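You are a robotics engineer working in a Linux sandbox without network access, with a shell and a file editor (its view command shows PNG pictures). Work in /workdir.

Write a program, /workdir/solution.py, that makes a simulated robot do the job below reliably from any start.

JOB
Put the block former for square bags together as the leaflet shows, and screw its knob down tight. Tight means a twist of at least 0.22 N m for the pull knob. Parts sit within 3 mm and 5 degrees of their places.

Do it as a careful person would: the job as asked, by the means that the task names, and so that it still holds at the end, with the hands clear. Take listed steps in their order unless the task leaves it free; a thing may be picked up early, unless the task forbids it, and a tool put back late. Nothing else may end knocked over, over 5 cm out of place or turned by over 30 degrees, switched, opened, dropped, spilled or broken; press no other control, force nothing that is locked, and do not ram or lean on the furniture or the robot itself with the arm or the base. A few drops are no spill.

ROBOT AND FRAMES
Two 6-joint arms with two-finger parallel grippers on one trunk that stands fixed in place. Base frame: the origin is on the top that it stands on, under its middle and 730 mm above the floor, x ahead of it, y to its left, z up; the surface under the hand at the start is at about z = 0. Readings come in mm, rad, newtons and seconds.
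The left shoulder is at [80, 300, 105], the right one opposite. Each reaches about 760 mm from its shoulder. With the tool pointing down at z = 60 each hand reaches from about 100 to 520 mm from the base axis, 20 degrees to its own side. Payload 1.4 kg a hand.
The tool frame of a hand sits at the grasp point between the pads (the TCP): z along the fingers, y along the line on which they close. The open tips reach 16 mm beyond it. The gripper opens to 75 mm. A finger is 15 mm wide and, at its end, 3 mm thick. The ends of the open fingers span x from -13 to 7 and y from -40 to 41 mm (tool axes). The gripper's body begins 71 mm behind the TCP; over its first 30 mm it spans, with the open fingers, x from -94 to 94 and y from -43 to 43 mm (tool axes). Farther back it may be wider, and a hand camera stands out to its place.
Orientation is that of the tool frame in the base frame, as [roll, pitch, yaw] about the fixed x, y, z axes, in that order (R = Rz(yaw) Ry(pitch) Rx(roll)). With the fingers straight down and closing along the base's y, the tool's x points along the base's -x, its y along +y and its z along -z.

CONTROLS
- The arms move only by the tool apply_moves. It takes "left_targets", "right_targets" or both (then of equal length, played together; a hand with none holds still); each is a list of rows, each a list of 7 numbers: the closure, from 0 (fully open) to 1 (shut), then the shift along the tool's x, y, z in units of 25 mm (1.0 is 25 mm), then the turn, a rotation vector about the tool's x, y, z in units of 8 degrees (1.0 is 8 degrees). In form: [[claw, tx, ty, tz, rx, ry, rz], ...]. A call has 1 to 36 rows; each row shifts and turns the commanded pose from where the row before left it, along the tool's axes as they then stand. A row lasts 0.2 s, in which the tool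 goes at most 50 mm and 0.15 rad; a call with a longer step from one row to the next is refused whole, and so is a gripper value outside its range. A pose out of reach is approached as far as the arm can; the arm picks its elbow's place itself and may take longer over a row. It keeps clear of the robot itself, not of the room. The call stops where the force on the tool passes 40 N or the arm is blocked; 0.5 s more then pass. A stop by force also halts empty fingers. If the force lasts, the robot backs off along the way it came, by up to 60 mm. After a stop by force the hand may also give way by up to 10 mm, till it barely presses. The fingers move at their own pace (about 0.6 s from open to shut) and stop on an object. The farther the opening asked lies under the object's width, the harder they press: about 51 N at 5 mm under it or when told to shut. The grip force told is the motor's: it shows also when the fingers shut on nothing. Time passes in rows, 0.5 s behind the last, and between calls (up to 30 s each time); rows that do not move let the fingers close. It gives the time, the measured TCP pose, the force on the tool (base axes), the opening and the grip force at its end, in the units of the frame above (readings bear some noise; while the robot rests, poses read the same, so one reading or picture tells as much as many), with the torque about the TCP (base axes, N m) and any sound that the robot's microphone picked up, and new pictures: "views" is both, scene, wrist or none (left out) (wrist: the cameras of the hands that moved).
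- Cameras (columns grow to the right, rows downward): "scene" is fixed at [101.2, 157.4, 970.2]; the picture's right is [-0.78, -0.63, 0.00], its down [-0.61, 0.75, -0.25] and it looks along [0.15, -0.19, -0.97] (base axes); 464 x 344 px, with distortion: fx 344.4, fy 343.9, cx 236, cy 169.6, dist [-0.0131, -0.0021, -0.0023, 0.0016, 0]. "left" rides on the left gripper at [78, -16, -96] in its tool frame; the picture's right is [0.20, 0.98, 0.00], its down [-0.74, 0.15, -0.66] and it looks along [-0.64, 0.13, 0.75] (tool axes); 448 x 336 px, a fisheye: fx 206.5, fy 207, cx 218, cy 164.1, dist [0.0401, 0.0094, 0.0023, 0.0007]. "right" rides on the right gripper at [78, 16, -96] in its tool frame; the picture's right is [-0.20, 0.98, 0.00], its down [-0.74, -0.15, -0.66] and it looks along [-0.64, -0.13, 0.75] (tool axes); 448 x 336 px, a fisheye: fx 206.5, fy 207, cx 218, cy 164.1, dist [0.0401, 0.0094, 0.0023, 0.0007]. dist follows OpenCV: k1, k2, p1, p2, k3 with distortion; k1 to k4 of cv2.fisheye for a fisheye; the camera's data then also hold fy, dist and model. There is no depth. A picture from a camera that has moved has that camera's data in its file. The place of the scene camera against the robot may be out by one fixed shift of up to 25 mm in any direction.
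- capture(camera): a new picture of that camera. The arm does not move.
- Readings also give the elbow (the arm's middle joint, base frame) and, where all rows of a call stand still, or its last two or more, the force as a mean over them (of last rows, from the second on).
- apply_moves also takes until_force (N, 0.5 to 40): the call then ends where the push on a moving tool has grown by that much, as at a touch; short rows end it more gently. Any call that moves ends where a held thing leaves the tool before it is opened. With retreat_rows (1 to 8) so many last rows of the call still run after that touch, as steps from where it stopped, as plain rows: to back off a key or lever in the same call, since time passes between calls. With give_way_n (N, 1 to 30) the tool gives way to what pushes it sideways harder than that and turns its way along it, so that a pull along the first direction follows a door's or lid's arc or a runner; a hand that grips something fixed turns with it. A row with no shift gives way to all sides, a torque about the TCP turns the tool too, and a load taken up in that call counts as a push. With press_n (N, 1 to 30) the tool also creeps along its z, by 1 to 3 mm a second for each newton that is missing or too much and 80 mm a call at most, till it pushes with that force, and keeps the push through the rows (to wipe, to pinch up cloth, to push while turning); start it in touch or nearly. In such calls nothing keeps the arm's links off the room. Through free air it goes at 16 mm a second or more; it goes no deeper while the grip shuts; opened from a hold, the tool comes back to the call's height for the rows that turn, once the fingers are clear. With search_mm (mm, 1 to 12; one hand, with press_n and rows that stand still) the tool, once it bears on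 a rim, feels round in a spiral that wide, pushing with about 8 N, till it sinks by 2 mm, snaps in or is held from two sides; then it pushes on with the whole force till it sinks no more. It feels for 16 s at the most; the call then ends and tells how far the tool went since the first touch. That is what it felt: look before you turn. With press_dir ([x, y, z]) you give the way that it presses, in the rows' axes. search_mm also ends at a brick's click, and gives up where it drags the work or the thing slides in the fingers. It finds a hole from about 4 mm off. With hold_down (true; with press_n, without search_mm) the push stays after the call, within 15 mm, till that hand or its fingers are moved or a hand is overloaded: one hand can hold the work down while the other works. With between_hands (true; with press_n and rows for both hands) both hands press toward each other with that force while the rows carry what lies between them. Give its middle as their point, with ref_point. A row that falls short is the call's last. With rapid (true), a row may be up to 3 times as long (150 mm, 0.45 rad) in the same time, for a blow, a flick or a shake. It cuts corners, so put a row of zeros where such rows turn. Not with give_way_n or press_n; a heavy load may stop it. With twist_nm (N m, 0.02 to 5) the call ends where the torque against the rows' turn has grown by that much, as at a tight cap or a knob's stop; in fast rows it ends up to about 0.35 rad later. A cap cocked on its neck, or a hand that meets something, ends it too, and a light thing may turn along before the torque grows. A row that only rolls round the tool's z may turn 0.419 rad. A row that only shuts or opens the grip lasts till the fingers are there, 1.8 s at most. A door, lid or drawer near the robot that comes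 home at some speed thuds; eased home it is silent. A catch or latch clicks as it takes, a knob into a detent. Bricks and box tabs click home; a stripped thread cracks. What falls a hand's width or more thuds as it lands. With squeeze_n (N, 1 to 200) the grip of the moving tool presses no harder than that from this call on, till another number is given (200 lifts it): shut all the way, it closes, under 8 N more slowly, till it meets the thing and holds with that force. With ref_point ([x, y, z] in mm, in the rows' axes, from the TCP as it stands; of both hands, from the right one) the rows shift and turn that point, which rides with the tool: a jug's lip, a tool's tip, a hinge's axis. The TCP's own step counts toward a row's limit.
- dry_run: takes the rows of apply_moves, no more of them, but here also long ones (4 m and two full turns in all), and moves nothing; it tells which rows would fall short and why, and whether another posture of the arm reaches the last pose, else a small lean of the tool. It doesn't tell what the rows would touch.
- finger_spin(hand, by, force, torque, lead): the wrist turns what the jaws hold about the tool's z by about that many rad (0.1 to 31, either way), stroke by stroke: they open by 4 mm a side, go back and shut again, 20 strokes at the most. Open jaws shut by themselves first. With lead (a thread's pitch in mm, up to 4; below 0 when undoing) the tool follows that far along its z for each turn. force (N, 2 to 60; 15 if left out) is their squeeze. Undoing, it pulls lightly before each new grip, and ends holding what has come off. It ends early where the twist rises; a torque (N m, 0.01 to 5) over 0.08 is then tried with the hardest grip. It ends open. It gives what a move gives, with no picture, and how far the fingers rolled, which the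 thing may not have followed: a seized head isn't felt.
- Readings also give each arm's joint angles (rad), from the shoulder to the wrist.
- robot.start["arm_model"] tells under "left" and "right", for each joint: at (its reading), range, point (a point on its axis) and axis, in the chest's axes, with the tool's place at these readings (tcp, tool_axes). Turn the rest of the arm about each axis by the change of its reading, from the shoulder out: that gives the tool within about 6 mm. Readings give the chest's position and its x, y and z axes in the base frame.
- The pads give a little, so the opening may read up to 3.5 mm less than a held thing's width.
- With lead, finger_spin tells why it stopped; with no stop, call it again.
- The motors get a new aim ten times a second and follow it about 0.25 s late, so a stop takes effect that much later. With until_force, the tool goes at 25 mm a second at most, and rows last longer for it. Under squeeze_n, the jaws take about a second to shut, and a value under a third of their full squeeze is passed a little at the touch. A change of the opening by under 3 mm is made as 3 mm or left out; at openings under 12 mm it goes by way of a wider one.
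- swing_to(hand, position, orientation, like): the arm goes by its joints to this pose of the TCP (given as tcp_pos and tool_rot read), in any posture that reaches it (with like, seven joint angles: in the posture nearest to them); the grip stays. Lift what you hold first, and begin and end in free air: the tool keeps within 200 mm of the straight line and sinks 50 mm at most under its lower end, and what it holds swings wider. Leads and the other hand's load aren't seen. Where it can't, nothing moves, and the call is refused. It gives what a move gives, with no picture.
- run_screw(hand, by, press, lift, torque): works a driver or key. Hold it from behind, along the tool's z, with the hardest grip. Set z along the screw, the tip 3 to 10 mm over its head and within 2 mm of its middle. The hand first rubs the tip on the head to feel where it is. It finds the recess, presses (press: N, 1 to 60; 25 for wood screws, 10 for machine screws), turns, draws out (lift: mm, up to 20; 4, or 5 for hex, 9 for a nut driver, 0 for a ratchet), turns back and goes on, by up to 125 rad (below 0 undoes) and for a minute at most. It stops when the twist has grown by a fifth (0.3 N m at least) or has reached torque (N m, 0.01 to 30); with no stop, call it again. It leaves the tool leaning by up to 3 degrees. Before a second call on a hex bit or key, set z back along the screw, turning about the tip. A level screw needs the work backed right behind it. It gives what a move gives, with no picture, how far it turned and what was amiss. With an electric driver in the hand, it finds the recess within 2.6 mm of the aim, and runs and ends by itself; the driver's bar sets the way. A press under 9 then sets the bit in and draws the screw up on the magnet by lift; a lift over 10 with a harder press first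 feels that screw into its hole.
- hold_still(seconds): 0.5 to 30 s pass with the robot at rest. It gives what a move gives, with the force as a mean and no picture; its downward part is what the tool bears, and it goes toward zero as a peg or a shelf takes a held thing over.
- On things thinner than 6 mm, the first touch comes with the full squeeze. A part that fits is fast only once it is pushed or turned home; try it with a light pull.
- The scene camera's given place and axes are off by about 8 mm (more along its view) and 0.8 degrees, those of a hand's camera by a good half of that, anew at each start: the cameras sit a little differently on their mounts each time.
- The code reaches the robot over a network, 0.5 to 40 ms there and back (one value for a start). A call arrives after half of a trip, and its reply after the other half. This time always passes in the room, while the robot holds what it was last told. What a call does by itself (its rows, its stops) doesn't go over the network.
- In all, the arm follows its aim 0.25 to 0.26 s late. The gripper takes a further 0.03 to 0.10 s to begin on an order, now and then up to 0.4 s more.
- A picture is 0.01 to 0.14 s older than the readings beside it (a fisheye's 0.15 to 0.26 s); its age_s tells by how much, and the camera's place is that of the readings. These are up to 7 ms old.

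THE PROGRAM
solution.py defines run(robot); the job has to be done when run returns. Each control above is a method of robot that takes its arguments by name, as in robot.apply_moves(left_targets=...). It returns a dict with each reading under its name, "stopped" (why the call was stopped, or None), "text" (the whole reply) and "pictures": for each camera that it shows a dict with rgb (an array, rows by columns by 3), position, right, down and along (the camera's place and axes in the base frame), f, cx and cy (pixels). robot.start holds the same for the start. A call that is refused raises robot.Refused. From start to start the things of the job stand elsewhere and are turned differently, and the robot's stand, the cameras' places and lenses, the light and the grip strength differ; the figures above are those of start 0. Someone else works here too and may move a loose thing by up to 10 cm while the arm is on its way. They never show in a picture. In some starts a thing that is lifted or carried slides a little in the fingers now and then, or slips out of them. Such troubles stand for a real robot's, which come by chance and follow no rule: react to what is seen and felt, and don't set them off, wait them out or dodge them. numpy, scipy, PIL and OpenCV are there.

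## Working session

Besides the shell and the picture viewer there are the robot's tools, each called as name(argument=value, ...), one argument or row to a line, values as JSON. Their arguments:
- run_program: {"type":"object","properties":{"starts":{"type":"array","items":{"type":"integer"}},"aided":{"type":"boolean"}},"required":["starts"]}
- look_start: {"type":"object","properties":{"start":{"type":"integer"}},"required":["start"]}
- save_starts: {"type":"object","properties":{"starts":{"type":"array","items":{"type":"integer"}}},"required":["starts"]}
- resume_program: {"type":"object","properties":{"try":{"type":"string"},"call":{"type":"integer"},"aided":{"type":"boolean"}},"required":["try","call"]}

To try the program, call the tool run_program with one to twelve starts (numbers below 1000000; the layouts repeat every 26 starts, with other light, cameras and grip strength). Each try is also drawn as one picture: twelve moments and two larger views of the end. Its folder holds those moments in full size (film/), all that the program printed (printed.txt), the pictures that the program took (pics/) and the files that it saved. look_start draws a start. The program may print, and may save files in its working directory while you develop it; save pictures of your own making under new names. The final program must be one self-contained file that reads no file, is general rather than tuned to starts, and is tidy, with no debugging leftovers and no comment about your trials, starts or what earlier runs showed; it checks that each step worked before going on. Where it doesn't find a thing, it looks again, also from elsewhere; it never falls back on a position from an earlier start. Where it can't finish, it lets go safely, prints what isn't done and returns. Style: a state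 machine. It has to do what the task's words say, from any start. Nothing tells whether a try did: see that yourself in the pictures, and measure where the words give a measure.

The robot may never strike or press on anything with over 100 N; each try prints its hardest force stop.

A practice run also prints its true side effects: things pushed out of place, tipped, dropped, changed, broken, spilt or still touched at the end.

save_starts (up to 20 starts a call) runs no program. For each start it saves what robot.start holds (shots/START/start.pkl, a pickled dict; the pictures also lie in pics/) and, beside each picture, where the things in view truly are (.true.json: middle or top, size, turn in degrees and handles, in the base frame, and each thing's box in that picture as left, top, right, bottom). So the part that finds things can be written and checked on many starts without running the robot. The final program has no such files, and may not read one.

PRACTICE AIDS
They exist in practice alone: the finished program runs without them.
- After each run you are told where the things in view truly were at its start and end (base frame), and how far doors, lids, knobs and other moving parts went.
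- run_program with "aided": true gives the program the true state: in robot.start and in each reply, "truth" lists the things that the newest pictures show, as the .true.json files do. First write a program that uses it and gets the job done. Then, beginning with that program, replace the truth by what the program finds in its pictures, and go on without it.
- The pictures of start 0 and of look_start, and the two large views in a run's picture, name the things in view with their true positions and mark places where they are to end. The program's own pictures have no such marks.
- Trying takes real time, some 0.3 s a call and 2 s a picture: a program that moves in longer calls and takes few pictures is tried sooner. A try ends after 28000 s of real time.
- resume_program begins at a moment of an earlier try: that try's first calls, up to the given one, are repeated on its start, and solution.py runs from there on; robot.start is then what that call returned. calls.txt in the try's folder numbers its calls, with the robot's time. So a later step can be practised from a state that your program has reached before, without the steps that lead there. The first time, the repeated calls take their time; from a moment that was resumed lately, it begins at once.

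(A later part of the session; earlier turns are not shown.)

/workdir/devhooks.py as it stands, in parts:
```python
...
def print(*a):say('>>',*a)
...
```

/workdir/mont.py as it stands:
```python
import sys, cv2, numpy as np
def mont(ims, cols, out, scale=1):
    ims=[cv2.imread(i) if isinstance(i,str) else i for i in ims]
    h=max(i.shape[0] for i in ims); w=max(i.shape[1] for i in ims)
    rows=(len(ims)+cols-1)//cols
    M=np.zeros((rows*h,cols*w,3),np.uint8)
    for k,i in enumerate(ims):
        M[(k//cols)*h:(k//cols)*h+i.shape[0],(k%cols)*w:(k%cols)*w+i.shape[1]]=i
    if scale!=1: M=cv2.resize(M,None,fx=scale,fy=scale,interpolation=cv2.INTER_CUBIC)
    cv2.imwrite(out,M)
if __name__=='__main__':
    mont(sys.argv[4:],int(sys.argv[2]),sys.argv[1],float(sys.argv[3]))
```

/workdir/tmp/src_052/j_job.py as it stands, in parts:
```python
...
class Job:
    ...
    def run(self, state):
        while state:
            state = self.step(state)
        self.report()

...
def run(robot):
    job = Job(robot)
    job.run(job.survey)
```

run_program(
  starts=[200,201,202,203,204,205,206,207,208,209,210,211],
)

```text
start 200: the program ran to its end; ended at 1140 s after 645 calls; force stops 0; side effects: none; picture: runs/052_start200/film.png
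truly, at the start (base frame, mm): former sole middle [185.0, 40.0, 63.0], turned -103.0 degrees; core block middle [283.0, 173.0, 50.0], turned 82.0 degrees; filler block middle [436.0, 235.0, 50.0], turned -133.0 degrees; gusset block middle [299.0, 351.0, 50.0], turned 158.0 degrees; filler block middle [303.0, 82.0, 50.0], turned -48.0 degrees; gusset block middle [437.0, 89.0, 50.0], turned -19.0 degrees; cover plate middle [406.0, -38.0, 6.0], turned 102.0 degrees; pull knob middle [170.0, 268.0, 18.0], turned 98.0 degrees; leaflet middle [636.0, 202.0, 133.0], turned -97.0 degrees
truly, at the end (base frame, mm): former sole middle [230.0, -37.0, 63.0], turned -53.0 degrees; core block middle [230.0, -38.0, 56.0], turned 127.0 degrees; gusset block middle [196.0, 7.0, 56.0], turned 127.0 degrees; gusset block middle [264.0, -83.0, 56.0], turned -54.0 degrees; cover plate middle [230.0, -38.0, 112.0], turned 127.0 degrees; pull knob middle [230.0, -37.0, 135.0], turned -172.0 degrees
the left hand takes the sole to its seat
the left hand takes the core to its seat
the left hand takes the filler to its seat
the left hand takes the filler to its seat
the left hand takes the gusset to its seat
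the left hand takes the gusset to its seat
the left hand takes the cover to its seat
grasp: the cover is no longer seen
the second gusset does not sit right
the left hand takes the gusset to its seat
the right hand takes the cover to a free spot
the left hand takes the cover to its seat
the left hand takes the knob to a free spot
release: the knob is not seen where it was put
the left hand takes the knob to its seat
The former is put together, and its knob is tight with 0.48 N m.

start 201: the program ran to its end; ended at 1025 s after 581 calls; force stops 0; side effects: none; picture: runs/052_start201/film.png
truly, at the start (base frame, mm): former sole middle [319.0, 239.0, 63.0], turned -12.0 degrees; core block middle [461.0, 322.0, 50.0], turned 179.0 degrees; filler block middle [478.0, 178.0, 50.0], turned 82.0 degrees; gusset block middle [697.0, 346.0, 50.0], turned -127.0 degrees; filler block middle [280.0, 119.0, 50.0], turned -51.0 degrees; gusset block middle [368.0, 139.0, 50.0], turned 131.0 degrees; cover plate middle [95.0, 115.0, 6.0], turned 26.0 degrees; pull knob middle [369.0, 525.0, 18.0], turned 68.0 degrees; leaflet middle [622.0, 56.0, 133.0], turned -144.0 degrees
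truly, at the end (base frame, mm): former sole middle [229.0, -54.0, 63.0], turned -74.0 degrees; core block middle [229.0, -53.0, 56.0], turned 105.0 degrees; filler block middle [220.0, -19.0, 56.0], turned 105.0 degrees; gusset block middle [245.0, -108.0, 56.0], turned -74.0 degrees; filler block middle [239.0, -87.0, 56.0], turned -74.0 degrees; gusset block middle [215.0, 1.0, 56.0], turned 105.0 degrees; cover plate middle [229.0, -53.0, 112.0], turned 106.0 degrees; pull knob middle [229.0, -54.0, 135.0], turned -51.0 degrees
the left hand takes the sole to its seat
the left hand takes the core to its seat
the left hand takes the filler to its seat
the left hand takes the filler to its seat
the left hand takes the gusset to its seat
the left hand takes the gusset to a free spot
the left hand takes the gusset to its seat
the second gusset does not sit right
the right hand takes the gusset to its seat
the left hand takes the cover to its seat
the left hand takes the knob to its seat
The former is put together, and its knob is tight with 0.46 N m.

start 202: the program ran to its end; ended at 891 s after 507 calls; force stops 0; side effects: none; picture: runs/052_start202/film.png
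truly, at the start (base frame, mm): former sole middle [119.0, 73.0, 63.0], turned 102.0 degrees; core block middle [359.0, -10.0, 50.0], turned -132.0 degrees; filler block middle [300.0, 505.0, 50.0], turned 113.0 degrees; gusset block middle [265.0, 322.0, 50.0], turned 134.0 degrees; filler block middle [249.0, -162.0, 50.0], turned -79.0 degrees; gusset block middle [299.0, 124.0, 50.0], turned -101.0 degrees; cover plate middle [62.0, -109.0, 6.0], turned 1.0 degrees; pull knob middle [400.0, 84.0, 18.0], turned -43.0 degrees; leaflet middle [595.0, 115.0, 133.0], turned -94.0 degrees; banded white bag stack middle [610.0, 660.0, 19.0], turned 2.0 degrees
truly, at the end (base frame, mm): former sole middle [214.0, -5.0, 63.0], turned 96.0 degrees; core block middle [214.0, -6.0, 56.0], turned -83.0 degrees; filler block middle [210.0, 29.0, 56.0], turned 97.0 degrees; gusset block middle [207.0, 50.0, 56.0], turned 97.0 degrees; filler block middle [218.0, -40.0, 56.0], turned -83.0 degrees; gusset block middle [221.0, -61.0, 56.0], turned -83.0 degrees; cover plate middle [214.0, -5.0, 112.0], turned -83.0 degrees; pull knob middle [214.0, -5.0, 135.0], turned 138.0 degrees
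the left hand takes the sole to its seat
the right hand takes the core to its seat
the right hand takes the filler to its seat
the left hand takes the filler to a free spot
the left hand takes the filler to its seat
the left hand takes the gusset to its seat
the left hand takes the gusset to its seat
the right hand takes the cover to its seat
the left hand takes the knob to its seat
The former is put together, and its knob is tight with 0.55 N m.

start 203: the program ran to its end; ended at 1074 s after 607 calls; force stops 0; side effects: none; picture: runs/052_start203/film.png
truly, at the start (base frame, mm): former sole middle [385.0, 196.0, 63.0], turned -1.0 degrees; core block middle [356.0, -32.0, 50.0], turned 96.0 degrees; filler block middle [155.0, 72.0, 50.0], turned -84.0 degrees; gusset block middle [128.0, -79.0, 50.0], turned -168.0 degrees; filler block middle [469.0, -258.0, 50.0], turned -20.0 degrees; gusset block middle [264.0, -350.0, 50.0], turned 31.0 degrees; cover plate middle [292.0, -147.0, 6.0], turned -32.0 degrees; pull knob middle [301.0, 59.0, 18.0], turned 155.0 degrees; leaflet middle [622.0, -58.0, 133.0], turned -89.0 degrees; banded white bag stack middle [660.0, 510.0, 19.0], turned 2.0 degrees
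truly, at the end (base frame, mm): former sole middle [235.0, -58.0, 63.0], turned -78.0 degrees; core block middle [235.0, -58.0, 56.0], turned 102.0 degrees; filler block middle [243.0, -92.0, 56.0], turned -78.0 degrees; gusset block middle [248.0, -114.0, 56.0], turned -78.0 degrees; filler block middle [229.0, -23.0, 56.0], turned 102.0 degrees; gusset block middle [225.0, -3.0, 56.0], turned 102.0 degrees; cover plate middle [235.0, -59.0, 112.0], turned 102.0 degrees; pull knob middle [235.0, -58.0, 135.0], turned 88.0 degrees
the right hand takes the cover to a free spot
the left hand takes the sole to its seat
the left hand takes the core to its seat
the right hand takes the filler to its seat
the left hand takes the filler to its seat
the right hand takes the gusset to its seat
the right hand takes the gusset to a free spot
set_down: the right arm stopped: stopped in row 6 (right hand): the held thing left the tool; the commanded pose is now the measured one
the gusset has slipped out of the hand
the right hand takes the gusset to a free spot
the left hand takes the gusset to its seat
the right hand takes the cover to its seat
the left hand takes the knob to its seat
The former is put together, and its knob is tight with 0.44 N m.

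start 204: the program ran to its end; ended at 985 s after 563 calls; force stops 0; side effects: none; picture: runs/052_start204/film.png
truly, at the start (base frame, mm): former sole middle [135.0, 43.0, 63.0], turned 140.0 degrees; core block middle [376.0, 303.0, 50.0], turned -68.0 degrees; filler block middle [298.0, -42.0, 50.0], turned 118.0 degrees; gusset block middle [396.0, 0.0, 50.0], turned 107.0 degrees; filler block middle [332.0, 172.0, 50.0], turned 31.0 degrees; gusset block middle [457.0, -82.0, 50.0], turned 92.0 degrees; cover plate middle [281.0, -164.0, 6.0], turned -2.0 degrees; pull knob middle [262.0, 84.0, 18.0], turned -111.0 degrees; leaflet middle [639.0, -18.0, 133.0], turned -93.0 degrees; banded white bag stack middle [660.0, 610.0, 19.0], turned 2.0 degrees
truly, at the end (base frame, mm): former sole middle [168.0, 27.0, 63.0], turned 84.0 degrees; core block middle [169.0, 28.0, 56.0], turned -96.0 degrees; filler block middle [172.0, 63.0, 56.0], turned 83.0 degrees; gusset block middle [175.0, 84.0, 56.0], turned 83.0 degrees; filler block middle [165.0, -7.0, 56.0], turned -96.0 degrees; gusset block middle [163.0, -28.0, 56.0], turned -97.0 degrees; cover plate middle [168.0, 27.0, 112.0], turned 84.0 degrees; pull knob middle [168.0, 27.0, 135.0], turned 154.0 degrees
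the right hand takes the sole to its seat
the left hand takes the core to its seat
the right hand takes the filler to its seat
the left hand takes the filler to its seat
the left hand takes the gusset to its seat
the right hand takes the gusset to a free spot
the left hand takes the gusset to its seat
the right hand takes the cover to its seat
the right hand takes the knob to its seat
The former is put together, and its knob is tight with 0.49 N m.

start 205: the program ran to its end; ended at 1022 s after 565 calls; force stops 0; side effects: none; picture: runs/052_start205/film.png
truly, at the start (base frame, mm): former sole middle [457.0, -149.0, 63.0], turned 110.0 degrees; core block middle [449.0, 142.0, 50.0], turned -168.0 degrees; filler block middle [172.0, 187.0, 50.0], turned -126.0 degrees; gusset block middle [368.0, 210.0, 50.0], turned 119.0 degrees; filler block middle [212.0, -174.0, 50.0], turned -119.0 degrees; gusset block middle [357.0, -226.0, 50.0], turned -102.0 degrees; cover plate middle [283.0, -343.0, 6.0], turned -147.0 degrees; pull knob middle [207.0, 126.0, 18.0], turned -90.0 degrees; leaflet middle [660.0, 56.0, 133.0], turned -93.0 degrees; banded white bag stack middle [660.0, 510.0, 19.0], turned 2.0 degrees
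truly, at the end (base frame, mm): former sole middle [273.0, -16.0, 63.0], turned 86.0 degrees; core block middle [273.0, -16.0, 56.0], turned 86.0 degrees; filler block middle [275.0, 18.0, 56.0], turned 86.0 degrees; gusset block middle [277.0, 39.0, 56.0], turned 86.0 degrees; filler block middle [270.0, -51.0, 56.0], turned -94.0 degrees; gusset block middle [268.0, -72.0, 56.0], turned -94.0 degrees; cover plate middle [273.0, -16.0, 112.0], turned -94.0 degrees; pull knob middle [273.0, -16.0, 135.0], turned 76.0 degrees
the right hand takes the sole to its seat
the left hand takes the core to its seat
the left hand takes the filler to its seat
the left hand takes the filler to its seat
the right hand takes the gusset to its seat
the left hand takes the gusset to its seat
the right hand takes the cover to its seat
the right hand takes the knob to its seat
the left hand takes the knob to its seat
wind: a pose is out of reach for the left arm
The former is put together, and its knob is tight with 0.43 N m.

start 206: the program ran to its end; ended at 1049 s after 585 calls; force stops 0; side effects: none; picture: runs/052_start206/film.png
truly, at the start (base frame, mm): former sole middle [323.0, -29.0, 63.0], turned -76.0 degrees; core block middle [469.0, -213.0, 50.0], turned -29.0 degrees; filler block middle [220.0, 39.0, 50.0], turned -96.0 degrees; gusset block middle [245.0, -137.0, 50.0], turned 11.0 degrees; filler block middle [368.0, -347.0, 50.0], turned -127.0 degrees; gusset block middle [524.0, -354.0, 50.0], turned -59.0 degrees; cover plate middle [523.0, -481.0, 6.0], turned 60.0 degrees; pull knob middle [377.0, -243.0, 18.0], turned 103.0 degrees; banded white bag stack middle [247.0, 474.0, 19.0], turned 47.0 degrees; leaflet middle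 [699.0, -9.0, 133.0], turned -40.0 degrees
truly, at the end (base frame, mm): former sole middle [315.0, 0.0, 63.0], turned -109.0 degrees; core block middle [315.0, 0.0, 56.0], turned 70.0 degrees; filler block middle [327.0, 33.0, 56.0], turned 70.0 degrees; gusset block middle [297.0, -54.0, 56.0], turned -110.0 degrees; filler block middle [304.0, -33.0, 56.0], turned -110.0 degrees; gusset block middle [335.0, 53.0, 56.0], turned 70.0 degrees; cover plate middle [315.0, 0.0, 112.0], turned 71.0 degrees; pull knob middle [315.0, 0.0, 135.0], turned 9.0 degrees; banded white bag stack middle [247.0, 474.0, 19.0], turned 47.0 degrees
the left hand takes the sole to its seat
the right hand takes the core to its seat
the right hand takes the filler to its seat
the left hand takes the filler to a free spot
the right hand takes the filler to its seat
the right hand takes the gusset to its seat
the left hand takes the gusset to its seat
the right hand takes the cover to its seat
the right hand takes the knob to its seat
The former is put together, and its knob is tight with 0.47 N m.

start 207: the program ran to its end; ended at 990 s after 585 calls; force stops 0; side effects: none; picture: runs/052_start207/film.png
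truly, at the start (base frame, mm): former sole middle [383.0, -16.0, 63.0], turned -166.0 degrees; core block middle [655.0, 75.0, 50.0], turned -142.0 degrees; filler block middle [385.0, 170.0, 50.0], turned 33.0 degrees; gusset block middle [484.0, -149.0, 50.0], turned -69.0 degrees; filler block middle [260.0, -122.0, 50.0], turned 89.0 degrees; gusset block middle [117.0, -81.0, 50.0], turned -176.0 degrees; cover plate middle [245.0, 86.0, 6.0], turned 3.0 degrees; pull knob middle [455.0, 140.0, 18.0], turned 154.0 degrees; leaflet middle [479.0, -334.0, 133.0], turned -177.0 degrees
truly, at the end (base frame, mm): former sole middle [270.0, 43.0, 63.0], turned 111.0 degrees; core block middle [270.0, 42.0, 56.0], turned -69.0 degrees; filler block middle [283.0, 9.0, 56.0], turned -69.0 degrees; gusset block middle [291.0, -10.0, 56.0], turned -69.0 degrees; filler block middle [258.0, 76.0, 56.0], turned 110.0 degrees; gusset block middle [251.0, 95.0, 56.0], turned 110.0 degrees; cover plate middle [271.0, 43.0, 112.0], turned -69.0 degrees; pull knob middle [270.0, 43.0, 135.0], turned 2.0 degrees; leaflet middle [479.0, -334.0, 133.0], turned -177.0 degrees
the left hand takes the cover to a free spot
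the left hand takes the sole to its seat
the right hand takes the core to a free spot
the left hand takes the core to its seat
the left hand takes the filler to its seat
the left hand takes the filler to its seat
the right hand takes the gusset to a free spot
the left hand takes the gusset to its seat
the right hand takes the gusset to a free spot
the left hand takes the gusset to its seat
the left hand takes the cover to its seat
the left hand takes the knob to its seat
The former is put together, and its knob is tight with 0.50 N m.

start 208: the program ran to its end; ended at 936 s after 527 calls; force stops 0; side effects: none; picture: runs/052_start208/film.png
truly, at the start (base frame, mm): former sole middle [186.0, -58.0, 63.0], turned -83.0 degrees; core block middle [280.0, -177.0, 50.0], turned 150.0 degrees; filler block middle [274.0, 230.0, 50.0], turned 112.0 degrees; gusset block middle [350.0, 202.0, 50.0], turned -175.0 degrees; filler block middle [291.0, -5.0, 50.0], turned 29.0 degrees; gusset block middle [366.0, -283.0, 50.0], turned -76.0 degrees; cover plate middle [475.0, -171.0, 6.0], turned -176.0 degrees; pull knob middle [493.0, 184.0, 18.0], turned 100.0 degrees; banded white bag stack middle [660.0, 510.0, 19.0], turned 2.0 degrees; leaflet middle [661.0, -37.0, 133.0], turned -89.0 degrees
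truly, at the end (base frame, mm): former sole middle [173.0, 23.0, 63.0], turned -93.0 degrees; core block middle [173.0, 24.0, 56.0], turned -93.0 degrees; filler block middle [175.0, 59.0, 56.0], turned 87.0 degrees; gusset block middle [175.0, 80.0, 56.0], turned 86.0 degrees; filler block middle [171.0, -11.0, 56.0], turned -93.0 degrees; gusset block middle [169.0, -32.0, 56.0], turned -94.0 degrees; cover plate middle [174.0, 24.0, 112.0], turned -93.0 degrees; pull knob middle [173.0, 23.0, 135.0], turned -49.0 degrees
the left hand takes the sole to its seat
the right hand takes the core to its seat
the left hand takes the filler to its seat
the left hand takes the filler to its seat
the left hand takes the gusset to its seat
the right hand takes the gusset to its seat
the right hand takes the cover to its seat
the left hand takes the knob to its seat
The former is put together, and its knob is tight with 0.50 N m.

start 209: the program ran to its end; ended at 1034 s after 564 calls; force stops 0; side effects: none; picture: runs/052_start209/film.png
truly, at the start (base frame, mm): former sole middle [173.0, 105.0, 63.0], turned 174.0 degrees; core block middle [401.0, 120.0, 50.0], turned 24.0 degrees; filler block middle [403.0, 223.0, 50.0], turned 172.0 degrees; gusset block middle [279.0, -47.0, 50.0], turned 28.0 degrees; filler block middle [319.0, -398.0, 50.0], turned 147.0 degrees; gusset block middle [477.0, -175.0, 50.0], turned -38.0 degrees; cover plate middle [140.0, -147.0, 6.0], turned 70.0 degrees; pull knob middle [174.0, 189.0, 18.0], turned 37.0 degrees; banded white bag stack middle [660.0, 510.0, 19.0], turned 2.0 degrees; leaflet middle [649.0, -30.0, 133.0], turned -91.0 degrees
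truly, at the end (base frame, mm): former sole middle [152.0, 42.0, 63.0], turned 82.0 degrees; core block middle [152.0, 43.0, 56.0], turned -98.0 degrees; filler block middle [157.0, 78.0, 56.0], turned 82.0 degrees; gusset block middle [144.0, -12.0, 56.0], turned -98.0 degrees; filler block middle [147.0, 8.0, 56.0], turned -98.0 degrees; gusset block middle [160.0, 99.0, 56.0], turned 82.0 degrees; cover plate middle [153.0, 43.0, 112.0], turned -98.0 degrees; pull knob middle [152.0, 42.0, 135.0], turned -175.0 degrees
the left hand takes the sole to its seat
the left hand takes the core to its seat
the left hand takes the filler to its seat
the right hand takes the filler to its seat
the right hand takes the gusset to its seat
the left hand takes the gusset to its seat
the left hand takes the cover to a free spot
grasp: the left arm stopped: out of reach
the left hand takes the cover to a free spot
the right hand takes the cover to its seat
the left hand takes the knob to its seat
The former is put together, and its knob is tight with 0.47 N m.

start 210: the program ran to its end; ended at 1100 s after 619 calls; force stops 0; side effects: none; picture: runs/052_start210/film.png
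truly, at the start (base frame, mm): former sole middle [191.0, 156.0, 63.0], turned -27.0 degrees; core block middle [384.0, 253.0, 50.0], turned 25.0 degrees; filler block middle [411.0, 116.0, 50.0], turned 104.0 degrees; gusset block middle [247.0, 298.0, 50.0], turned -151.0 degrees; filler block middle [228.0, -114.0, 50.0], turned -30.0 degrees; gusset block middle [260.0, -285.0, 50.0], turned -116.0 degrees; cover plate middle [359.0, -178.0, 6.0], turned 63.0 degrees; pull knob middle [473.0, 289.0, 18.0], turned 164.0 degrees; leaflet middle [650.0, 63.0, 133.0], turned -84.0 degrees; banded white bag stack middle [660.0, 610.0, 19.0], turned 2.0 degrees
truly, at the end (base frame, mm): former sole middle [285.0, 49.0, 63.0], turned -77.0 degrees; core block middle [285.0, 49.0, 56.0], turned 102.0 degrees; filler block middle [277.0, 83.0, 56.0], turned 102.0 degrees; gusset block middle [272.0, 104.0, 56.0], turned 102.0 degrees; filler block middle [292.0, 15.0, 56.0], turned -78.0 degrees; gusset block middle [296.0, -6.0, 56.0], turned -78.0 degrees; cover plate middle [286.0, 49.0, 112.0], turned 103.0 degrees; pull knob middle [285.0, 49.0, 135.0], turned 89.0 degrees
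the left hand takes the sole to its seat
the left hand takes the core to its seat
bring: the left arm stopped: stopped in row 5 (left hand): the held thing left the tool; the commanded pose is now the measured one
the core has slipped out of the hand
the left hand takes the core to a free spot
the left hand takes the core to a free spot
the left hand takes the core to its seat
the left hand takes the filler to its seat
the left hand takes the filler to its seat
the left hand takes the gusset to its seat
the right hand takes the gusset to its seat
the right hand takes the cover to its seat
the left hand takes the knob to its seat
The former is put together, and its knob is tight with 0.43 N m.

start 211: the program ran to its end; ended at 918 s after 523 calls; force stops 0; side effects: none; picture: runs/052_start211/film.png
truly, at the start (base frame, mm): former sole middle [254.0, 3.0, 63.0], turned -18.0 degrees; core block middle [398.0, -4.0, 50.0], turned -68.0 degrees; filler block middle [342.0, 177.0, 50.0], turned -178.0 degrees; gusset block middle [132.0, 117.0, 50.0], turned 110.0 degrees; filler block middle [465.0, -77.0, 50.0], turned -86.0 degrees; gusset block middle [118.0, -27.0, 50.0], turned 120.0 degrees; cover plate middle [357.0, -166.0, 6.0], turned 167.0 degrees; pull knob middle [363.0, 88.0, 18.0], turned 10.0 degrees; leaflet middle [637.0, 156.0, 133.0], turned -94.0 degrees; banded white bag stack middle [660.0, 610.0, 19.0], turned 2.0 degrees
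truly, at the end (base frame, mm): former sole middle [253.0, -5.0, 63.0], turned -81.0 degrees; core block middle [253.0, -4.0, 56.0], turned -82.0 degrees; filler block middle [249.0, 30.0, 56.0], turned 98.0 degrees; gusset block middle [246.0, 52.0, 56.0], turned 98.0 degrees; filler block middle [258.0, -39.0, 56.0], turned -82.0 degrees; gusset block middle [262.0, -60.0, 56.0], turned -82.0 degrees; cover plate middle [253.0, -5.0, 112.0], turned -82.0 degrees; pull knob middle [253.0, -5.0, 135.0], turned 21.0 degrees
the left hand takes the sole to its seat
the left hand takes the core to its seat
the left hand takes the filler to its seat
the right hand takes the filler to its seat
the right hand takes the gusset to its seat
the right hand takes the gusset to a free spot
the left hand takes the gusset to its seat
the right hand takes the cover to its seat
the left hand takes the knob to its seat
The former is put together, and its knob is tight with 0.46 N m.
```

View /workdir/runs/052_start200/film.png

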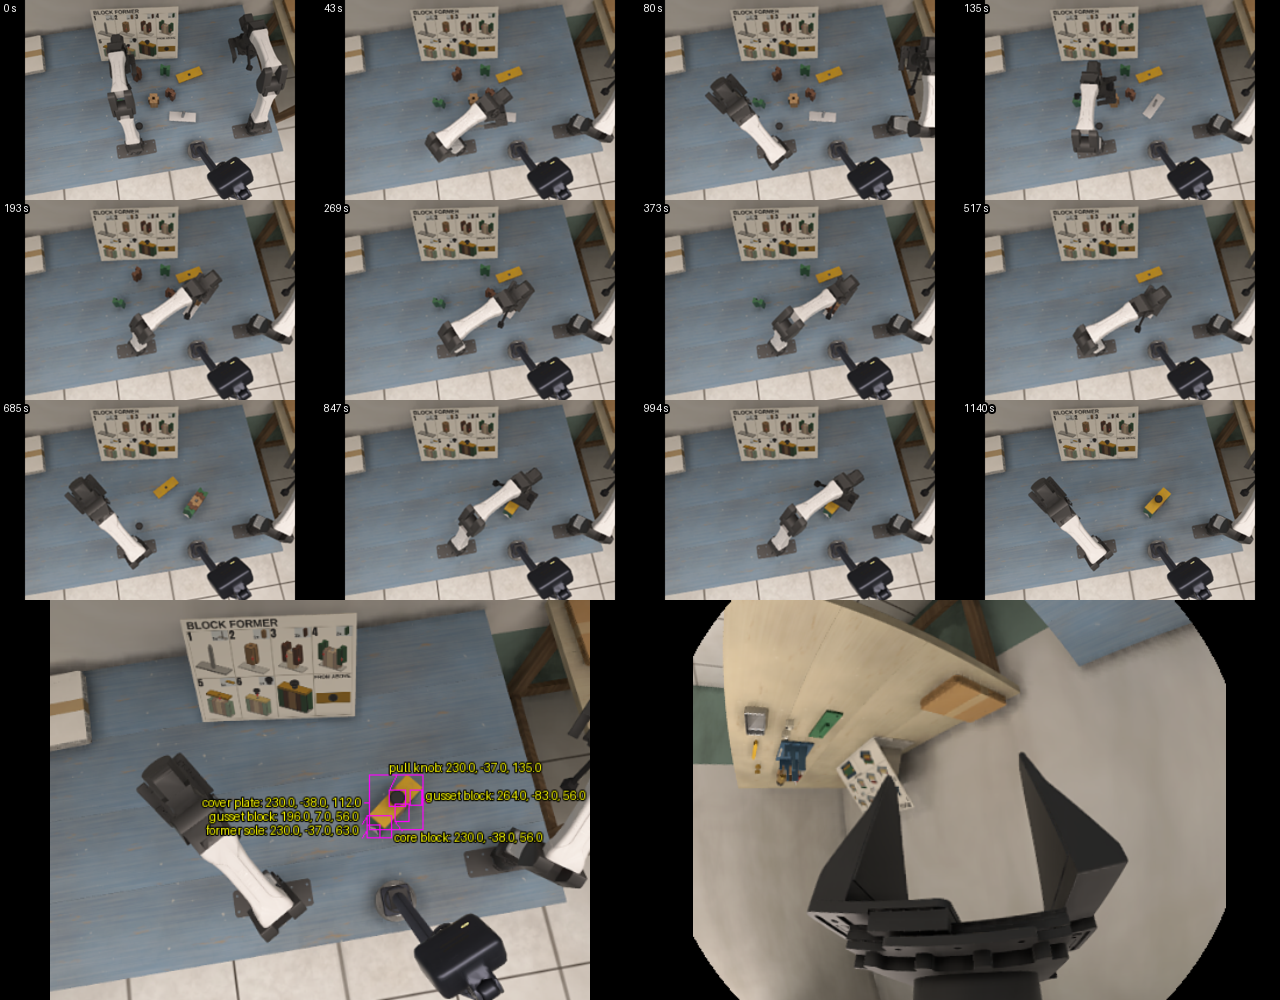

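```bash
cd /workdir; ls runs/052_start200 runs/052_start200/film; ls runs/052_start200/pics | wc -l; ls runs/052_start200/pics | tail -8; tail -5 runs/052_start200/calls.txt; cat runs/052_start200/printed.txt | tail -5
```

```text
runs/052_start200:
calls.txt
film
film.png
pics
printed.txt
solution.py

runs/052_start200/film:
00_0s.png
01_43s.png
02_80s.png
03_135s.png
04_193s.png
05_269s.png
06_373s.png
07_517s.png
08_685s.png
09_847s.png
10_994s.png
11_1140s.png
254
671_left.json
671_left.png
679_left.json
679_left.png
689_left.json
689_left.png
702_left.json
702_left.png
641 1131.0 s apply_moves
642 1132.1 s apply_moves
643 1134.2 s apply_moves
644 1134.9 s apply_moves
645 1140.5 s apply_moves
the left hand takes the cover to its seat
the left hand takes the knob to a free spot
release: the knob is not seen where it was put
the left hand takes the knob to its seat
The former is put together, and its knob is tight with 0.48 N m.
```

```bash
cd /workdir && ls runs/052_start200/pics/*.png | awk -F/ '{print $NF}' | tail -50 | tr '\n' ' '; python3 - <<'E'
import glob
fs=sorted(glob.glob('/workdir/runs/052_start200/pics/*.png'))
print(len(fs))
import subprocess
sel=fs[-42:-18:2]
print([f.split('/')[-1] for f in sel])
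subprocess.run(['python3','mont.py','tmp/m.png','4','0.7']+sel)
E
```

```text
394_left.png 400_right.png 402_right.png 407_left.png 411_left.png 419_left.png 424_left.png 429_left.png 432_right.png 435_left.png 439_right.png 444_right.png 452_right.png 455_right.png 463_right.png 468_left.png 472_left.png 480_left.png 482_left.png 484_left.png 492_left.png 499_left.png 503_left.png 506_left.png 510_left.png 518_left.png 521_left.png 529_left.png 535_right.png 539_left.png 544_left.png 552_left.png 554_left.png 556_left.png 565_left.png 577_left.png 585_left.png 595_left.png 603_left.png 613_left.png 622_left.png 630_left.png 639_left.png 646_left.png 654_left.png 663_left.png 671_left.png 679_left.png 689_left.png 702_left.png 127
['432_right.png', '439_right.png', '452_right.png', '463_right.png', '472_left.png', '482_left.png', '492_left.png', '503_left.png', '510_left.png', '521_left.png', '535_right.png', '544_left.png']
```

View /workdir/tmp/m.png

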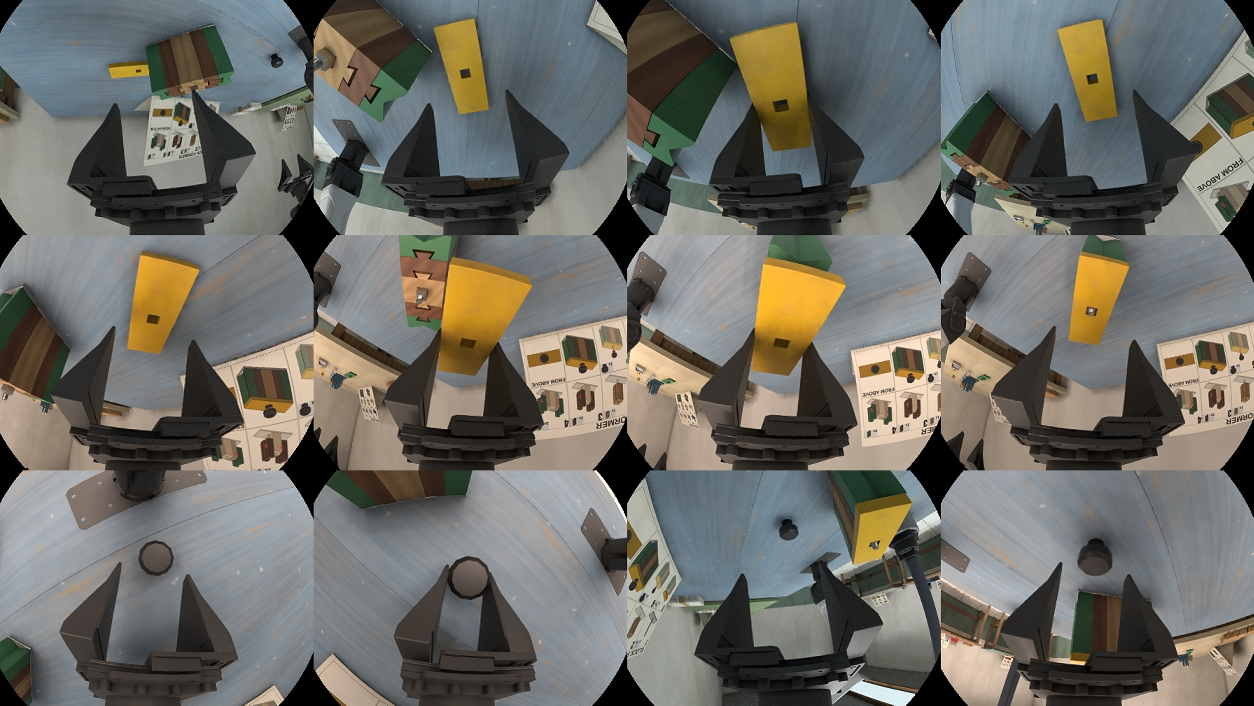

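run_program(
  starts=[212,213,214,215,216,217,660,219,220,221,222,224],
)

```text
start 212: the program ran to its end; ended at 1041 s after 574 calls; force stops 0; side effects: none; picture: runs/053_start212/film.png
truly, at the start (base frame, mm): former sole middle [307.0, -340.0, 63.0], turned -62.0 degrees; core block middle [557.0, -250.0, 50.0], turned 105.0 degrees; filler block middle [308.0, -59.0, 50.0], turned -49.0 degrees; gusset block middle [279.0, 73.0, 50.0], turned -15.0 degrees; filler block middle [568.0, -370.0, 50.0], turned -119.0 degrees; gusset block middle [371.0, -480.0, 50.0], turned -103.0 degrees; cover plate middle [344.0, -180.0, 6.0], turned -34.0 degrees; pull knob middle [175.0, -6.0, 18.0], turned -175.0 degrees; banded white bag stack middle [247.0, 474.0, 19.0], turned 47.0 degrees; leaflet middle [617.0, 82.0, 133.0], turned -43.0 degrees
truly, at the end (base frame, mm): former sole middle [171.0, 30.0, 63.0], turned 82.0 degrees; core block middle [172.0, 30.0, 56.0], turned 82.0 degrees; filler block middle [177.0, 65.0, 56.0], turned 82.0 degrees; gusset block middle [163.0, -26.0, 56.0], turned -98.0 degrees; filler block middle [166.0, -5.0, 56.0], turned -98.0 degrees; gusset block middle [180.0, 86.0, 56.0], turned 82.0 degrees; cover plate middle [172.0, 29.0, 112.0], turned 82.0 degrees; pull knob middle [171.0, 30.0, 135.0], turned 33.0 degrees; banded white bag stack middle [247.0, 474.0, 19.0], turned 47.0 degrees
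the left hand takes the knob to a free spot
the right hand takes the sole to its seat
the right hand takes the core to a free spot
the left hand takes the core to its seat
the right hand takes the filler to its seat
the right hand takes the filler to its seat
the right hand takes the gusset to its seat
the left hand takes the gusset to its seat
the right hand takes the cover to its seat
grasp: the cover is no longer seen
the right hand takes the cover to its seat
the right hand takes the knob to its seat
The former is put together, and its knob is tight with 0.51 N m.

start 213: the program ran to its end; ended at 905 s after 519 calls; force stops 0; side effects: none; picture: runs/053_start213/film.png
truly, at the start (base frame, mm): former sole middle [394.0, 232.0, 63.0], turned 166.0 degrees; core block middle [512.0, 483.0, 50.0], turned -18.0 degrees; filler block middle [397.0, 457.0, 50.0], turned -154.0 degrees; gusset block middle [309.0, 93.0, 50.0], turned -106.0 degrees; filler block middle [13.0, 136.0, 50.0], turned -71.0 degrees; gusset block middle [215.0, 1.0, 50.0], turned 39.0 degrees; cover plate middle [190.0, 214.0, 6.0], turned 16.0 degrees; pull knob middle [535.0, 240.0, 18.0], turned -104.0 degrees; leaflet middle [538.0, -15.0, 133.0], turned -141.0 degrees
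truly, at the end (base frame, mm): former sole middle [190.0, 12.0, 63.0], turned 79.0 degrees; core block middle [190.0, 13.0, 56.0], turned -100.0 degrees; filler block middle [196.0, 47.0, 56.0], turned 80.0 degrees; gusset block middle [180.0, -43.0, 56.0], turned -100.0 degrees; filler block middle [184.0, -22.0, 56.0], turned -100.0 degrees; gusset block middle [199.0, 68.0, 56.0], turned 80.0 degrees; cover plate middle [190.0, 12.0, 112.0], turned -100.0 degrees; pull knob middle [190.0, 12.0, 135.0], turned 37.0 degrees
the left hand takes the gusset to a free spot
the left hand takes the sole to its seat
the left hand takes the core to its seat
the left hand takes the filler to its seat
the left hand takes the filler to its seat
the right hand takes the gusset to its seat
the right hand takes the gusset to its seat
the left hand takes the cover to its seat
the left hand takes the knob to its seat
The former is put together, and its knob is tight with 0.53 N m.

start 214: the program ran to its end; ended at 1375 s after 743 calls; force stops 0; side effects: none; picture: runs/053_start214/film.png
truly, at the start (base frame, mm): former sole middle [276.0, 100.0, 63.0], turned -83.0 degrees; core block middle [219.0, 271.0, 50.0], turned 22.0 degrees; filler block middle [478.0, 319.0, 50.0], turned -157.0 degrees; gusset block middle [380.0, 10.0, 50.0], turned 9.0 degrees; filler block middle [291.0, -207.0, 50.0], turned -86.0 degrees; gusset block middle [361.0, -324.0, 50.0], turned -7.0 degrees; cover plate middle [180.0, -85.0, 6.0], turned -131.0 degrees; pull knob middle [204.0, 92.0, 18.0], turned -8.0 degrees; banded white bag stack middle [660.0, 510.0, 19.0], turned 2.0 degrees; leaflet middle [653.0, -20.0, 133.0], turned -89.0 degrees
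truly, at the end (base frame, mm): former sole middle [208.0, -43.0, 63.0], turned -89.0 degrees; core block middle [209.0, -43.0, 56.0], turned -90.0 degrees; filler block middle [208.0, -7.0, 56.0], turned 89.0 degrees; gusset block middle [209.0, -99.0, 56.0], turned -89.0 degrees; filler block middle [209.0, -78.0, 56.0], turned -89.0 degrees; gusset block middle [209.0, 14.0, 56.0], turned 90.0 degrees; cover plate middle [208.0, -43.0, 112.0], turned -89.0 degrees; pull knob middle [208.0, -43.0, 135.0], turned -114.0 degrees
the right hand takes the cover to a free spot
grasp: the cover is no longer seen
the left hand takes the sole to its seat
the left hand takes the core to its seat
the left hand takes the filler to its seat
align: the left arm does not come to rest where it should
the right hand takes the filler to its seat
the left hand takes the filler to its seat
the right hand takes the gusset to its seat
the left hand takes the gusset to its seat
align: the left arm stopped: stopped in row 3 (left hand): the held thing left the tool; the commanded pose is now the measured one
the gusset has slipped out of the hand
the right hand takes the gusset to a free spot
the left hand takes the gusset to its seat
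the right hand takes the cover to its seat
the right hand takes the knob to its seat
The former is put together, and its knob is tight with 0.56 N m.

start 215: the program ran to its end; ended at 981 s after 561 calls; force stops 0; side effects: none; picture: runs/053_start215/film.png
truly, at the start (base frame, mm): former sole middle [468.0, -24.0, 63.0], turned -80.0 degrees; core block middle [208.0, 310.0, 50.0], turned 36.0 degrees; filler block middle [278.0, 200.0, 50.0], turned -82.0 degrees; gusset block middle [331.0, -170.0, 50.0], turned 162.0 degrees; filler block middle [297.0, -75.0, 50.0], turned 6.0 degrees; gusset block middle [167.0, -16.0, 50.0], turned 28.0 degrees; cover plate middle [236.0, -224.0, 6.0], turned 64.0 degrees; pull knob middle [350.0, 60.0, 18.0], turned 111.0 degrees; banded white bag stack middle [660.0, 510.0, 19.0], turned 2.0 degrees; leaflet middle [636.0, -9.0, 133.0], turned -88.0 degrees
truly, at the end (base frame, mm): former sole middle [229.0, 72.0, 63.0], turned -62.0 degrees; core block middle [229.0, 72.0, 56.0], turned -62.0 degrees; filler block middle [212.0, 103.0, 56.0], turned 118.0 degrees; gusset block middle [254.0, 22.0, 56.0], turned -63.0 degrees; filler block middle [245.0, 41.0, 56.0], turned -63.0 degrees; gusset block middle [201.0, 122.0, 56.0], turned 118.0 degrees; cover plate middle [229.0, 72.0, 112.0], turned 118.0 degrees; pull knob middle [229.0, 72.0, 135.0], turned -69.0 degrees
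the right hand takes the sole to its seat
the left hand takes the core to its seat
the left hand takes the filler to its seat
the left hand takes the filler to a free spot
the left hand takes the filler to its seat
the left hand takes the gusset to its seat
the right hand takes the gusset to its seat
the right hand takes the cover to its seat
the right hand takes the knob to its seat
The former is put together, and its knob is tight with 0.44 N m.

start 216: the program ran to its end; ended at 951 s after 538 calls; force stops 0; side effects: none; picture: runs/053_start216/film.png
truly, at the start (base frame, mm): former sole middle [311.0, 169.0, 63.0], turned 148.0 degrees; core block middle [74.0, 123.0, 50.0], turned -160.0 degrees; filler block middle [405.0, -31.0, 50.0], turned -62.0 degrees; gusset block middle [414.0, 219.0, 50.0], turned -179.0 degrees; filler block middle [266.0, -17.0, 50.0], turned -141.0 degrees; gusset block middle [224.0, -322.0, 50.0], turned 55.0 degrees; cover plate middle [228.0, -205.0, 6.0], turned 19.0 degrees; pull knob middle [478.0, 91.0, 18.0], turned 22.0 degrees; banded white bag stack middle [660.0, 510.0, 19.0], turned 2.0 degrees; leaflet middle [646.0, -29.0, 133.0], turned -91.0 degrees
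truly, at the end (base frame, mm): former sole middle [178.0, -22.0, 63.0], turned 80.0 degrees; core block middle [178.0, -21.0, 56.0], turned -101.0 degrees; filler block middle [172.0, -56.0, 56.0], turned -101.0 degrees; gusset block middle [188.0, 34.0, 56.0], turned 79.0 degrees; filler block middle [185.0, 13.0, 56.0], turned 79.0 degrees; gusset block middle [169.0, -77.0, 56.0], turned -101.0 degrees; cover plate middle [178.0, -22.0, 112.0], turned 80.0 degrees; pull knob middle [178.0, -22.0, 135.0], turned -154.0 degrees
the left hand takes the sole to its seat
the left hand takes the core to its seat
the left hand takes the filler to its seat
the left hand takes the filler to its seat
the left hand takes the gusset to its seat
the right hand takes the gusset to a free spot
the right hand takes the gusset to its seat
the right hand takes the cover to its seat
the left hand takes the knob to its seat
The former is put together, and its knob is tight with 0.50 N m.

start 217: the program ran to its end; ended at 1046 s after 574 calls; force stops 0; side effects: none; picture: runs/053_start217/film.png
truly, at the start (base frame, mm): former sole middle [225.0, -62.0, 63.0], turned -135.0 degrees; core block middle [484.0, -51.0, 50.0], turned 151.0 degrees; filler block middle [467.0, 209.0, 50.0], turned 36.0 degrees; gusset block middle [170.0, -210.0, 50.0], turned 179.0 degrees; filler block middle [276.0, -182.0, 50.0], turned -83.0 degrees; gusset block middle [321.0, -369.0, 50.0], turned 93.0 degrees; cover plate middle [391.0, -184.0, 6.0], turned -55.0 degrees; pull knob middle [381.0, 38.0, 18.0], turned 141.0 degrees; leaflet middle [652.0, -202.0, 133.0], turned -95.0 degrees; banded white bag stack middle [660.0, 410.0, 19.0], turned 2.0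 degrees
truly, at the end (base frame, mm): former sole middle [202.0, 3.0, 63.0], turned -107.0 degrees; core block middle [202.0, 4.0, 56.0], turned 72.0 degrees; filler block middle [213.0, 37.0, 56.0], turned 72.0 degrees; gusset block middle [186.0, -50.0, 56.0], turned -108.0 degrees; filler block middle [192.0, -30.0, 56.0], turned -108.0 degrees; gusset block middle [220.0, 57.0, 56.0], turned 72.0 degrees; cover plate middle [202.0, 3.0, 112.0], turned 75.0 degrees; pull knob middle [202.0, 3.0, 135.0], turned 118.0 degrees
the left hand takes the sole to its seat
the left hand takes the core to its seat
bring: the former is not seen where it should be
the right hand takes the core to its seat
the right hand takes the filler to its seat
the left hand takes the filler to a free spot
the left hand takes the filler to its seat
the right hand takes the gusset to its seat
the right hand takes the gusset to its seat
the right hand takes the cover to its seat
the right hand takes the knob to its seat
The former is put together, and its knob is tight with 0.46 N m.

start 660: the program ran to its end; ended at 997 s after 548 calls; force stops 0; side effects: none; picture: runs/053_start660/film.png
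truly, at the start (base frame, mm): former sole middle [253.0, 30.0, 63.0], turned 70.0 degrees; core block middle [190.0, 113.0, 50.0], turned -149.0 degrees; filler block middle [456.0, 280.0, 50.0], turned 11.0 degrees; gusset block middle [104.0, -82.0, 50.0], turned 155.0 degrees; filler block middle [161.0, -125.0, 50.0], turned -6.0 degrees; gusset block middle [45.0, 137.0, 50.0], turned 1.0 degrees; cover plate middle [337.0, -119.0, 6.0], turned -160.0 degrees; pull knob middle [216.0, 384.0, 18.0], turned -173.0 degrees; leaflet middle [462.0, -261.0, 133.0], turned -134.0 degrees
truly, at the end (base frame, mm): former sole middle [284.0, 6.0, 63.0], turned 65.0 degrees; core block middle [284.0, 6.0, 56.0], turned -115.0 degrees; filler block middle [270.0, -27.0, 56.0], turned -114.0 degrees; gusset block middle [309.0, 57.0, 56.0], turned 65.0 degrees; filler block middle [299.0, 37.0, 56.0], turned 65.0 degrees; gusset block middle [261.0, -46.0, 56.0], turned -114.0 degrees; cover plate middle [284.0, 6.0, 112.0], turned -113.0 degrees; pull knob middle [284.0, 6.0, 135.0], turned -13.0 degrees; leaflet middle [462.0, -261.0, 133.0], turned -134.0 degrees
the left hand takes the sole to its seat
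the left hand takes the core to its seat
the left hand takes the filler to its seat
the right hand takes the filler to its seat
the right hand takes the gusset to its seat
the left hand takes the gusset to a free spot
the left hand takes the gusset to its seat
the right hand takes the cover to its seat
the left hand takes the knob to its seat
The former is put together, and its knob is tight with 0.50 N m.

start 219: the program ran to its end; ended at 1039 s after 582 calls; force stops 0; side effects: none; picture: runs/053_start219/film.png
truly, at the start (base frame, mm): former sole middle [309.0, 120.0, 63.0], turned 24.0 degrees; core block middle [259.0, 245.0, 50.0], turned -177.0 degrees; filler block middle [350.0, 259.0, 50.0], turned -50.0 degrees; gusset block middle [430.0, 12.0, 50.0], turned -45.0 degrees; filler block middle [523.0, -271.0, 50.0], turned -45.0 degrees; gusset block middle [336.0, 19.0, 50.0], turned 10.0 degrees; cover plate middle [146.0, -135.0, 6.0], turned 164.0 degrees; pull knob middle [160.0, 315.0, 18.0], turned 104.0 degrees; leaflet middle [625.0, 25.0, 133.0], turned -88.0 degrees; banded white bag stack middle [660.0, 610.0, 19.0], turned 2.0 degrees
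truly, at the end (base frame, mm): former sole middle [218.0, 15.0, 63.0], turned -94.0 degrees; core block middle [218.0, 15.0, 56.0], turned 86.0 degrees; filler block middle [215.0, -21.0, 56.0], turned -94.0 degrees; gusset block middle [214.0, -42.0, 56.0], turned -94.0 degrees; filler block middle [220.0, 50.0, 56.0], turned 86.0 degrees; gusset block middle [222.0, 71.0, 56.0], turned 86.0 degrees; cover plate middle [218.0, 14.0, 112.0], turned 85.0 degrees; pull knob middle [218.0, 15.0, 135.0], turned -47.0 degrees
the left hand takes the sole to its seat
the left hand takes the core to its seat
the right hand takes the filler to its seat
the left hand takes the filler to its seat
the left hand takes the gusset to its seat
the left hand takes the gusset to a free spot
the left hand takes the gusset to its seat
the left hand takes the cover to its seat
the left hand takes the knob to a free spot
grasp: the knob is not seen in the hand
release: the knob is not seen where it was put
the left hand takes the knob to its seat
The former is put together, and its knob is tight with 0.47 N m.

start 220: the program ran to its end; ended at 1070 s after 575 calls; force stops 0; side effects: none; picture: runs/053_start220/film.png
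truly, at the start (base frame, mm): former sole middle [332.0, 498.0, 63.0], turned 119.0 degrees; core block middle [338.0, 153.0, 50.0], turned 17.0 degrees; filler block middle [538.0, 319.0, 50.0], turned 16.0 degrees; gusset block middle [373.0, 239.0, 50.0], turned -52.0 degrees; filler block middle [254.0, 48.0, 50.0], turned -129.0 degrees; gusset block middle [428.0, 116.0, 50.0], turned -172.0 degrees; cover plate middle [232.0, 304.0, 6.0], turned 110.0 degrees; pull knob middle [421.0, 307.0, 18.0], turned 83.0 degrees; leaflet middle [609.0, 39.0, 133.0], turned -131.0 degrees
truly, at the end (base frame, mm): former sole middle [157.0, -13.0, 63.0], turned -83.0 degrees; filler block middle [152.0, 22.0, 56.0], turned 97.0 degrees; gusset block middle [149.0, 43.0, 56.0], turned 98.0 degrees; cover plate middle [156.0, -13.0, 112.0], turned 97.0 degrees; pull knob middle [157.0, -13.0, 135.0], turned -149.0 degrees
look_around: the right arm stopped: stopped in row 7 (right hand): the arm was blocked; the commanded pose is now the measured one
the left hand takes the sole to its seat
the left hand takes the core to its seat
the left hand takes the filler to its seat
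the left hand takes the filler to its seat
the left hand takes the gusset to its seat
the left hand takes the gusset to its seat
bring: the gusset is not seen in the hand
the right hand takes the gusset to its seat
the left hand takes the cover to its seat
the left hand takes the knob to its seat
The former is put together, and its knob is tight with 0.45 N m.

start 221: the program ran to its end; ended at 1155 s after 649 calls; force stops 0; side effects: none; picture: runs/053_start221/film.png
truly, at the start (base frame, mm): former sole middle [224.0, 202.0, 63.0], turned -9.0 degrees; core block middle [229.0, 64.0, 50.0], turned 8.0 degrees; filler block middle [227.0, -70.0, 50.0], turned 60.0 degrees; gusset block middle [309.0, 352.0, 50.0], turned 0.0 degrees; filler block middle [324.0, 13.0, 50.0], turned -16.0 degrees; gusset block middle [207.0, -225.0, 50.0], turned 83.0 degrees; cover plate middle [396.0, -210.0, 6.0], turned -142.0 degrees; pull knob middle [454.0, 173.0, 18.0], turned 53.0 degrees; leaflet middle [653.0, -45.0, 133.0], turned -93.0 degrees; banded white bag stack middle [660.0, 510.0, 19.0], turned 2.0 degrees
truly, at the end (base frame, mm): former sole middle [144.0, 47.0, 63.0], turned -96.0 degrees; core block middle [144.0, 47.0, 56.0], turned -96.0 degrees; filler block middle [148.0, 82.0, 56.0], turned 84.0 degrees; gusset block middle [139.0, -9.0, 56.0], turned -96.0 degrees; filler block middle [141.0, 12.0, 56.0], turned -96.0 degrees; gusset block middle [150.0, 103.0, 56.0], turned 84.0 degrees; cover plate middle [144.0, 47.0, 112.0], turned -96.0 degrees; pull knob middle [144.0, 47.0, 135.0], turned 177.0 degrees
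the left hand takes the core to a free spot
the left hand takes the sole to its seat
the left hand takes the core to its seat
the left hand takes the filler to its seat
align: the filler is not seen in the hand
the left hand takes the filler to its seat
the left hand takes the filler to its seat
align: the filler is not seen in the hand
the right hand takes the filler to its seat
bring: the right arm stopped: stopped in row 5 (right hand): the held thing left the tool; the commanded pose is now the measured one
the filler has slipped out of the hand
the right hand takes the filler to a free spot
the left hand takes the filler to its seat
the left hand takes the gusset to its seat
the right hand takes the gusset to its seat
the right hand takes the cover to its seat
the left hand takes the knob to its seat
The former is put together, and its knob is tight with 0.55 N m.

start 222: the program ran to its end; ended at 1107 s after 627 calls; force stops 0; side effects: none; picture: runs/053_start222/film.png
truly, at the start (base frame, mm): former sole middle [461.0, 54.0, 63.0], turned 147.0 degrees; core block middle [180.0, 87.0, 50.0], turned -122.0 degrees; filler block middle [319.0, 144.0, 50.0], turned 142.0 degrees; gusset block middle [315.0, 341.0, 50.0], turned -117.0 degrees; filler block middle [201.0, -15.0, 50.0], turned 45.0 degrees; gusset block middle [198.0, -145.0, 50.0], turned 153.0 degrees; cover plate middle [319.0, -147.0, 6.0], turned 43.0 degrees; pull knob middle [531.0, 214.0, 18.0], turned 10.0 degrees; leaflet middle [482.0, -241.0, 133.0], turned -134.0 degrees
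truly, at the end (base frame, mm): former sole middle [314.0, 49.0, 63.0], turned 102.0 degrees; core block middle [314.0, 49.0, 56.0], turned -78.0 degrees; filler block middle [307.0, 84.0, 56.0], turned 101.0 degrees; gusset block middle [303.0, 105.0, 56.0], turned 101.0 degrees; filler block middle [321.0, 15.0, 56.0], turned -78.0 degrees; gusset block middle [325.0, -6.0, 56.0], turned -78.0 degrees; cover plate middle [314.0, 48.0, 112.0], turned 102.0 degrees; pull knob middle [314.0, 49.0, 135.0], turned -95.0 degrees; leaflet middle [482.0, -241.0, 133.0], turned -134.0 degrees
the left hand takes the filler to a free spot
the left hand takes the sole to its seat
the left hand takes the core to its seat
the left hand takes the filler to its seat
the right hand takes the filler to a free spot
the left hand takes the filler to its seat
the left hand takes the gusset to its seat
the left hand takes the gusset to a free spot
the right hand takes the gusset to its seat
the right hand takes the cover to its seat
the left hand takes the knob to its seat
The former is put together, and its knob is tight with 0.48 N m.

start 224: the program ran to its end; ended at 968 s after 567 calls; force stops 0; side effects: none; picture: runs/053_start224/film.png
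truly, at the start (base frame, mm): former sole middle [545.0, 316.0, 63.0], turned 36.0 degrees; core block middle [485.0, 432.0, 50.0], turned 74.0 degrees; filler block middle [281.0, 232.0, 50.0], turned 32.0 degrees; gusset block middle [398.0, 287.0, 50.0], turned 102.0 degrees; filler block middle [364.0, -24.0, 50.0], turned 107.0 degrees; gusset block middle [275.0, 112.0, 50.0], turned 80.0 degrees; cover plate middle [111.0, -159.0, 6.0], turned -64.0 degrees; pull knob middle [470.0, -27.0, 18.0], turned -45.0 degrees; leaflet middle [597.0, -132.0, 133.0], turned -133.0 degrees
truly, at the end (base frame, mm): former sole middle [203.0, -26.0, 63.0], turned -86.0 degrees; core block middle [204.0, -26.0, 56.0], turned -86.0 degrees; filler block middle [207.0, -61.0, 56.0], turned -85.0 degrees; gusset block middle [209.0, -83.0, 56.0], turned -85.0 degrees; filler block middle [201.0, 8.0, 56.0], turned 94.0 degrees; gusset block middle [199.0, 29.0, 56.0], turned 94.0 degrees; cover plate middle [203.0, -27.0, 112.0], turned -86.0 degrees; pull knob middle [203.0, -26.0, 135.0], turned -82.0 degrees
the left hand takes the sole to its seat
the left hand takes the core to its seat
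the left hand takes the filler to its seat
the left hand takes the filler to its seat
the left hand takes the gusset to its seat
the left hand takes the gusset to its seat
the right hand takes the cover to a free spot
the right hand takes the cover to a free spot
the right hand takes the cover to a free spot
the right hand takes the cover to its seat
the right hand takes the knob to its seat
The former is put together, and its knob is tight with 0.46 N m.
```

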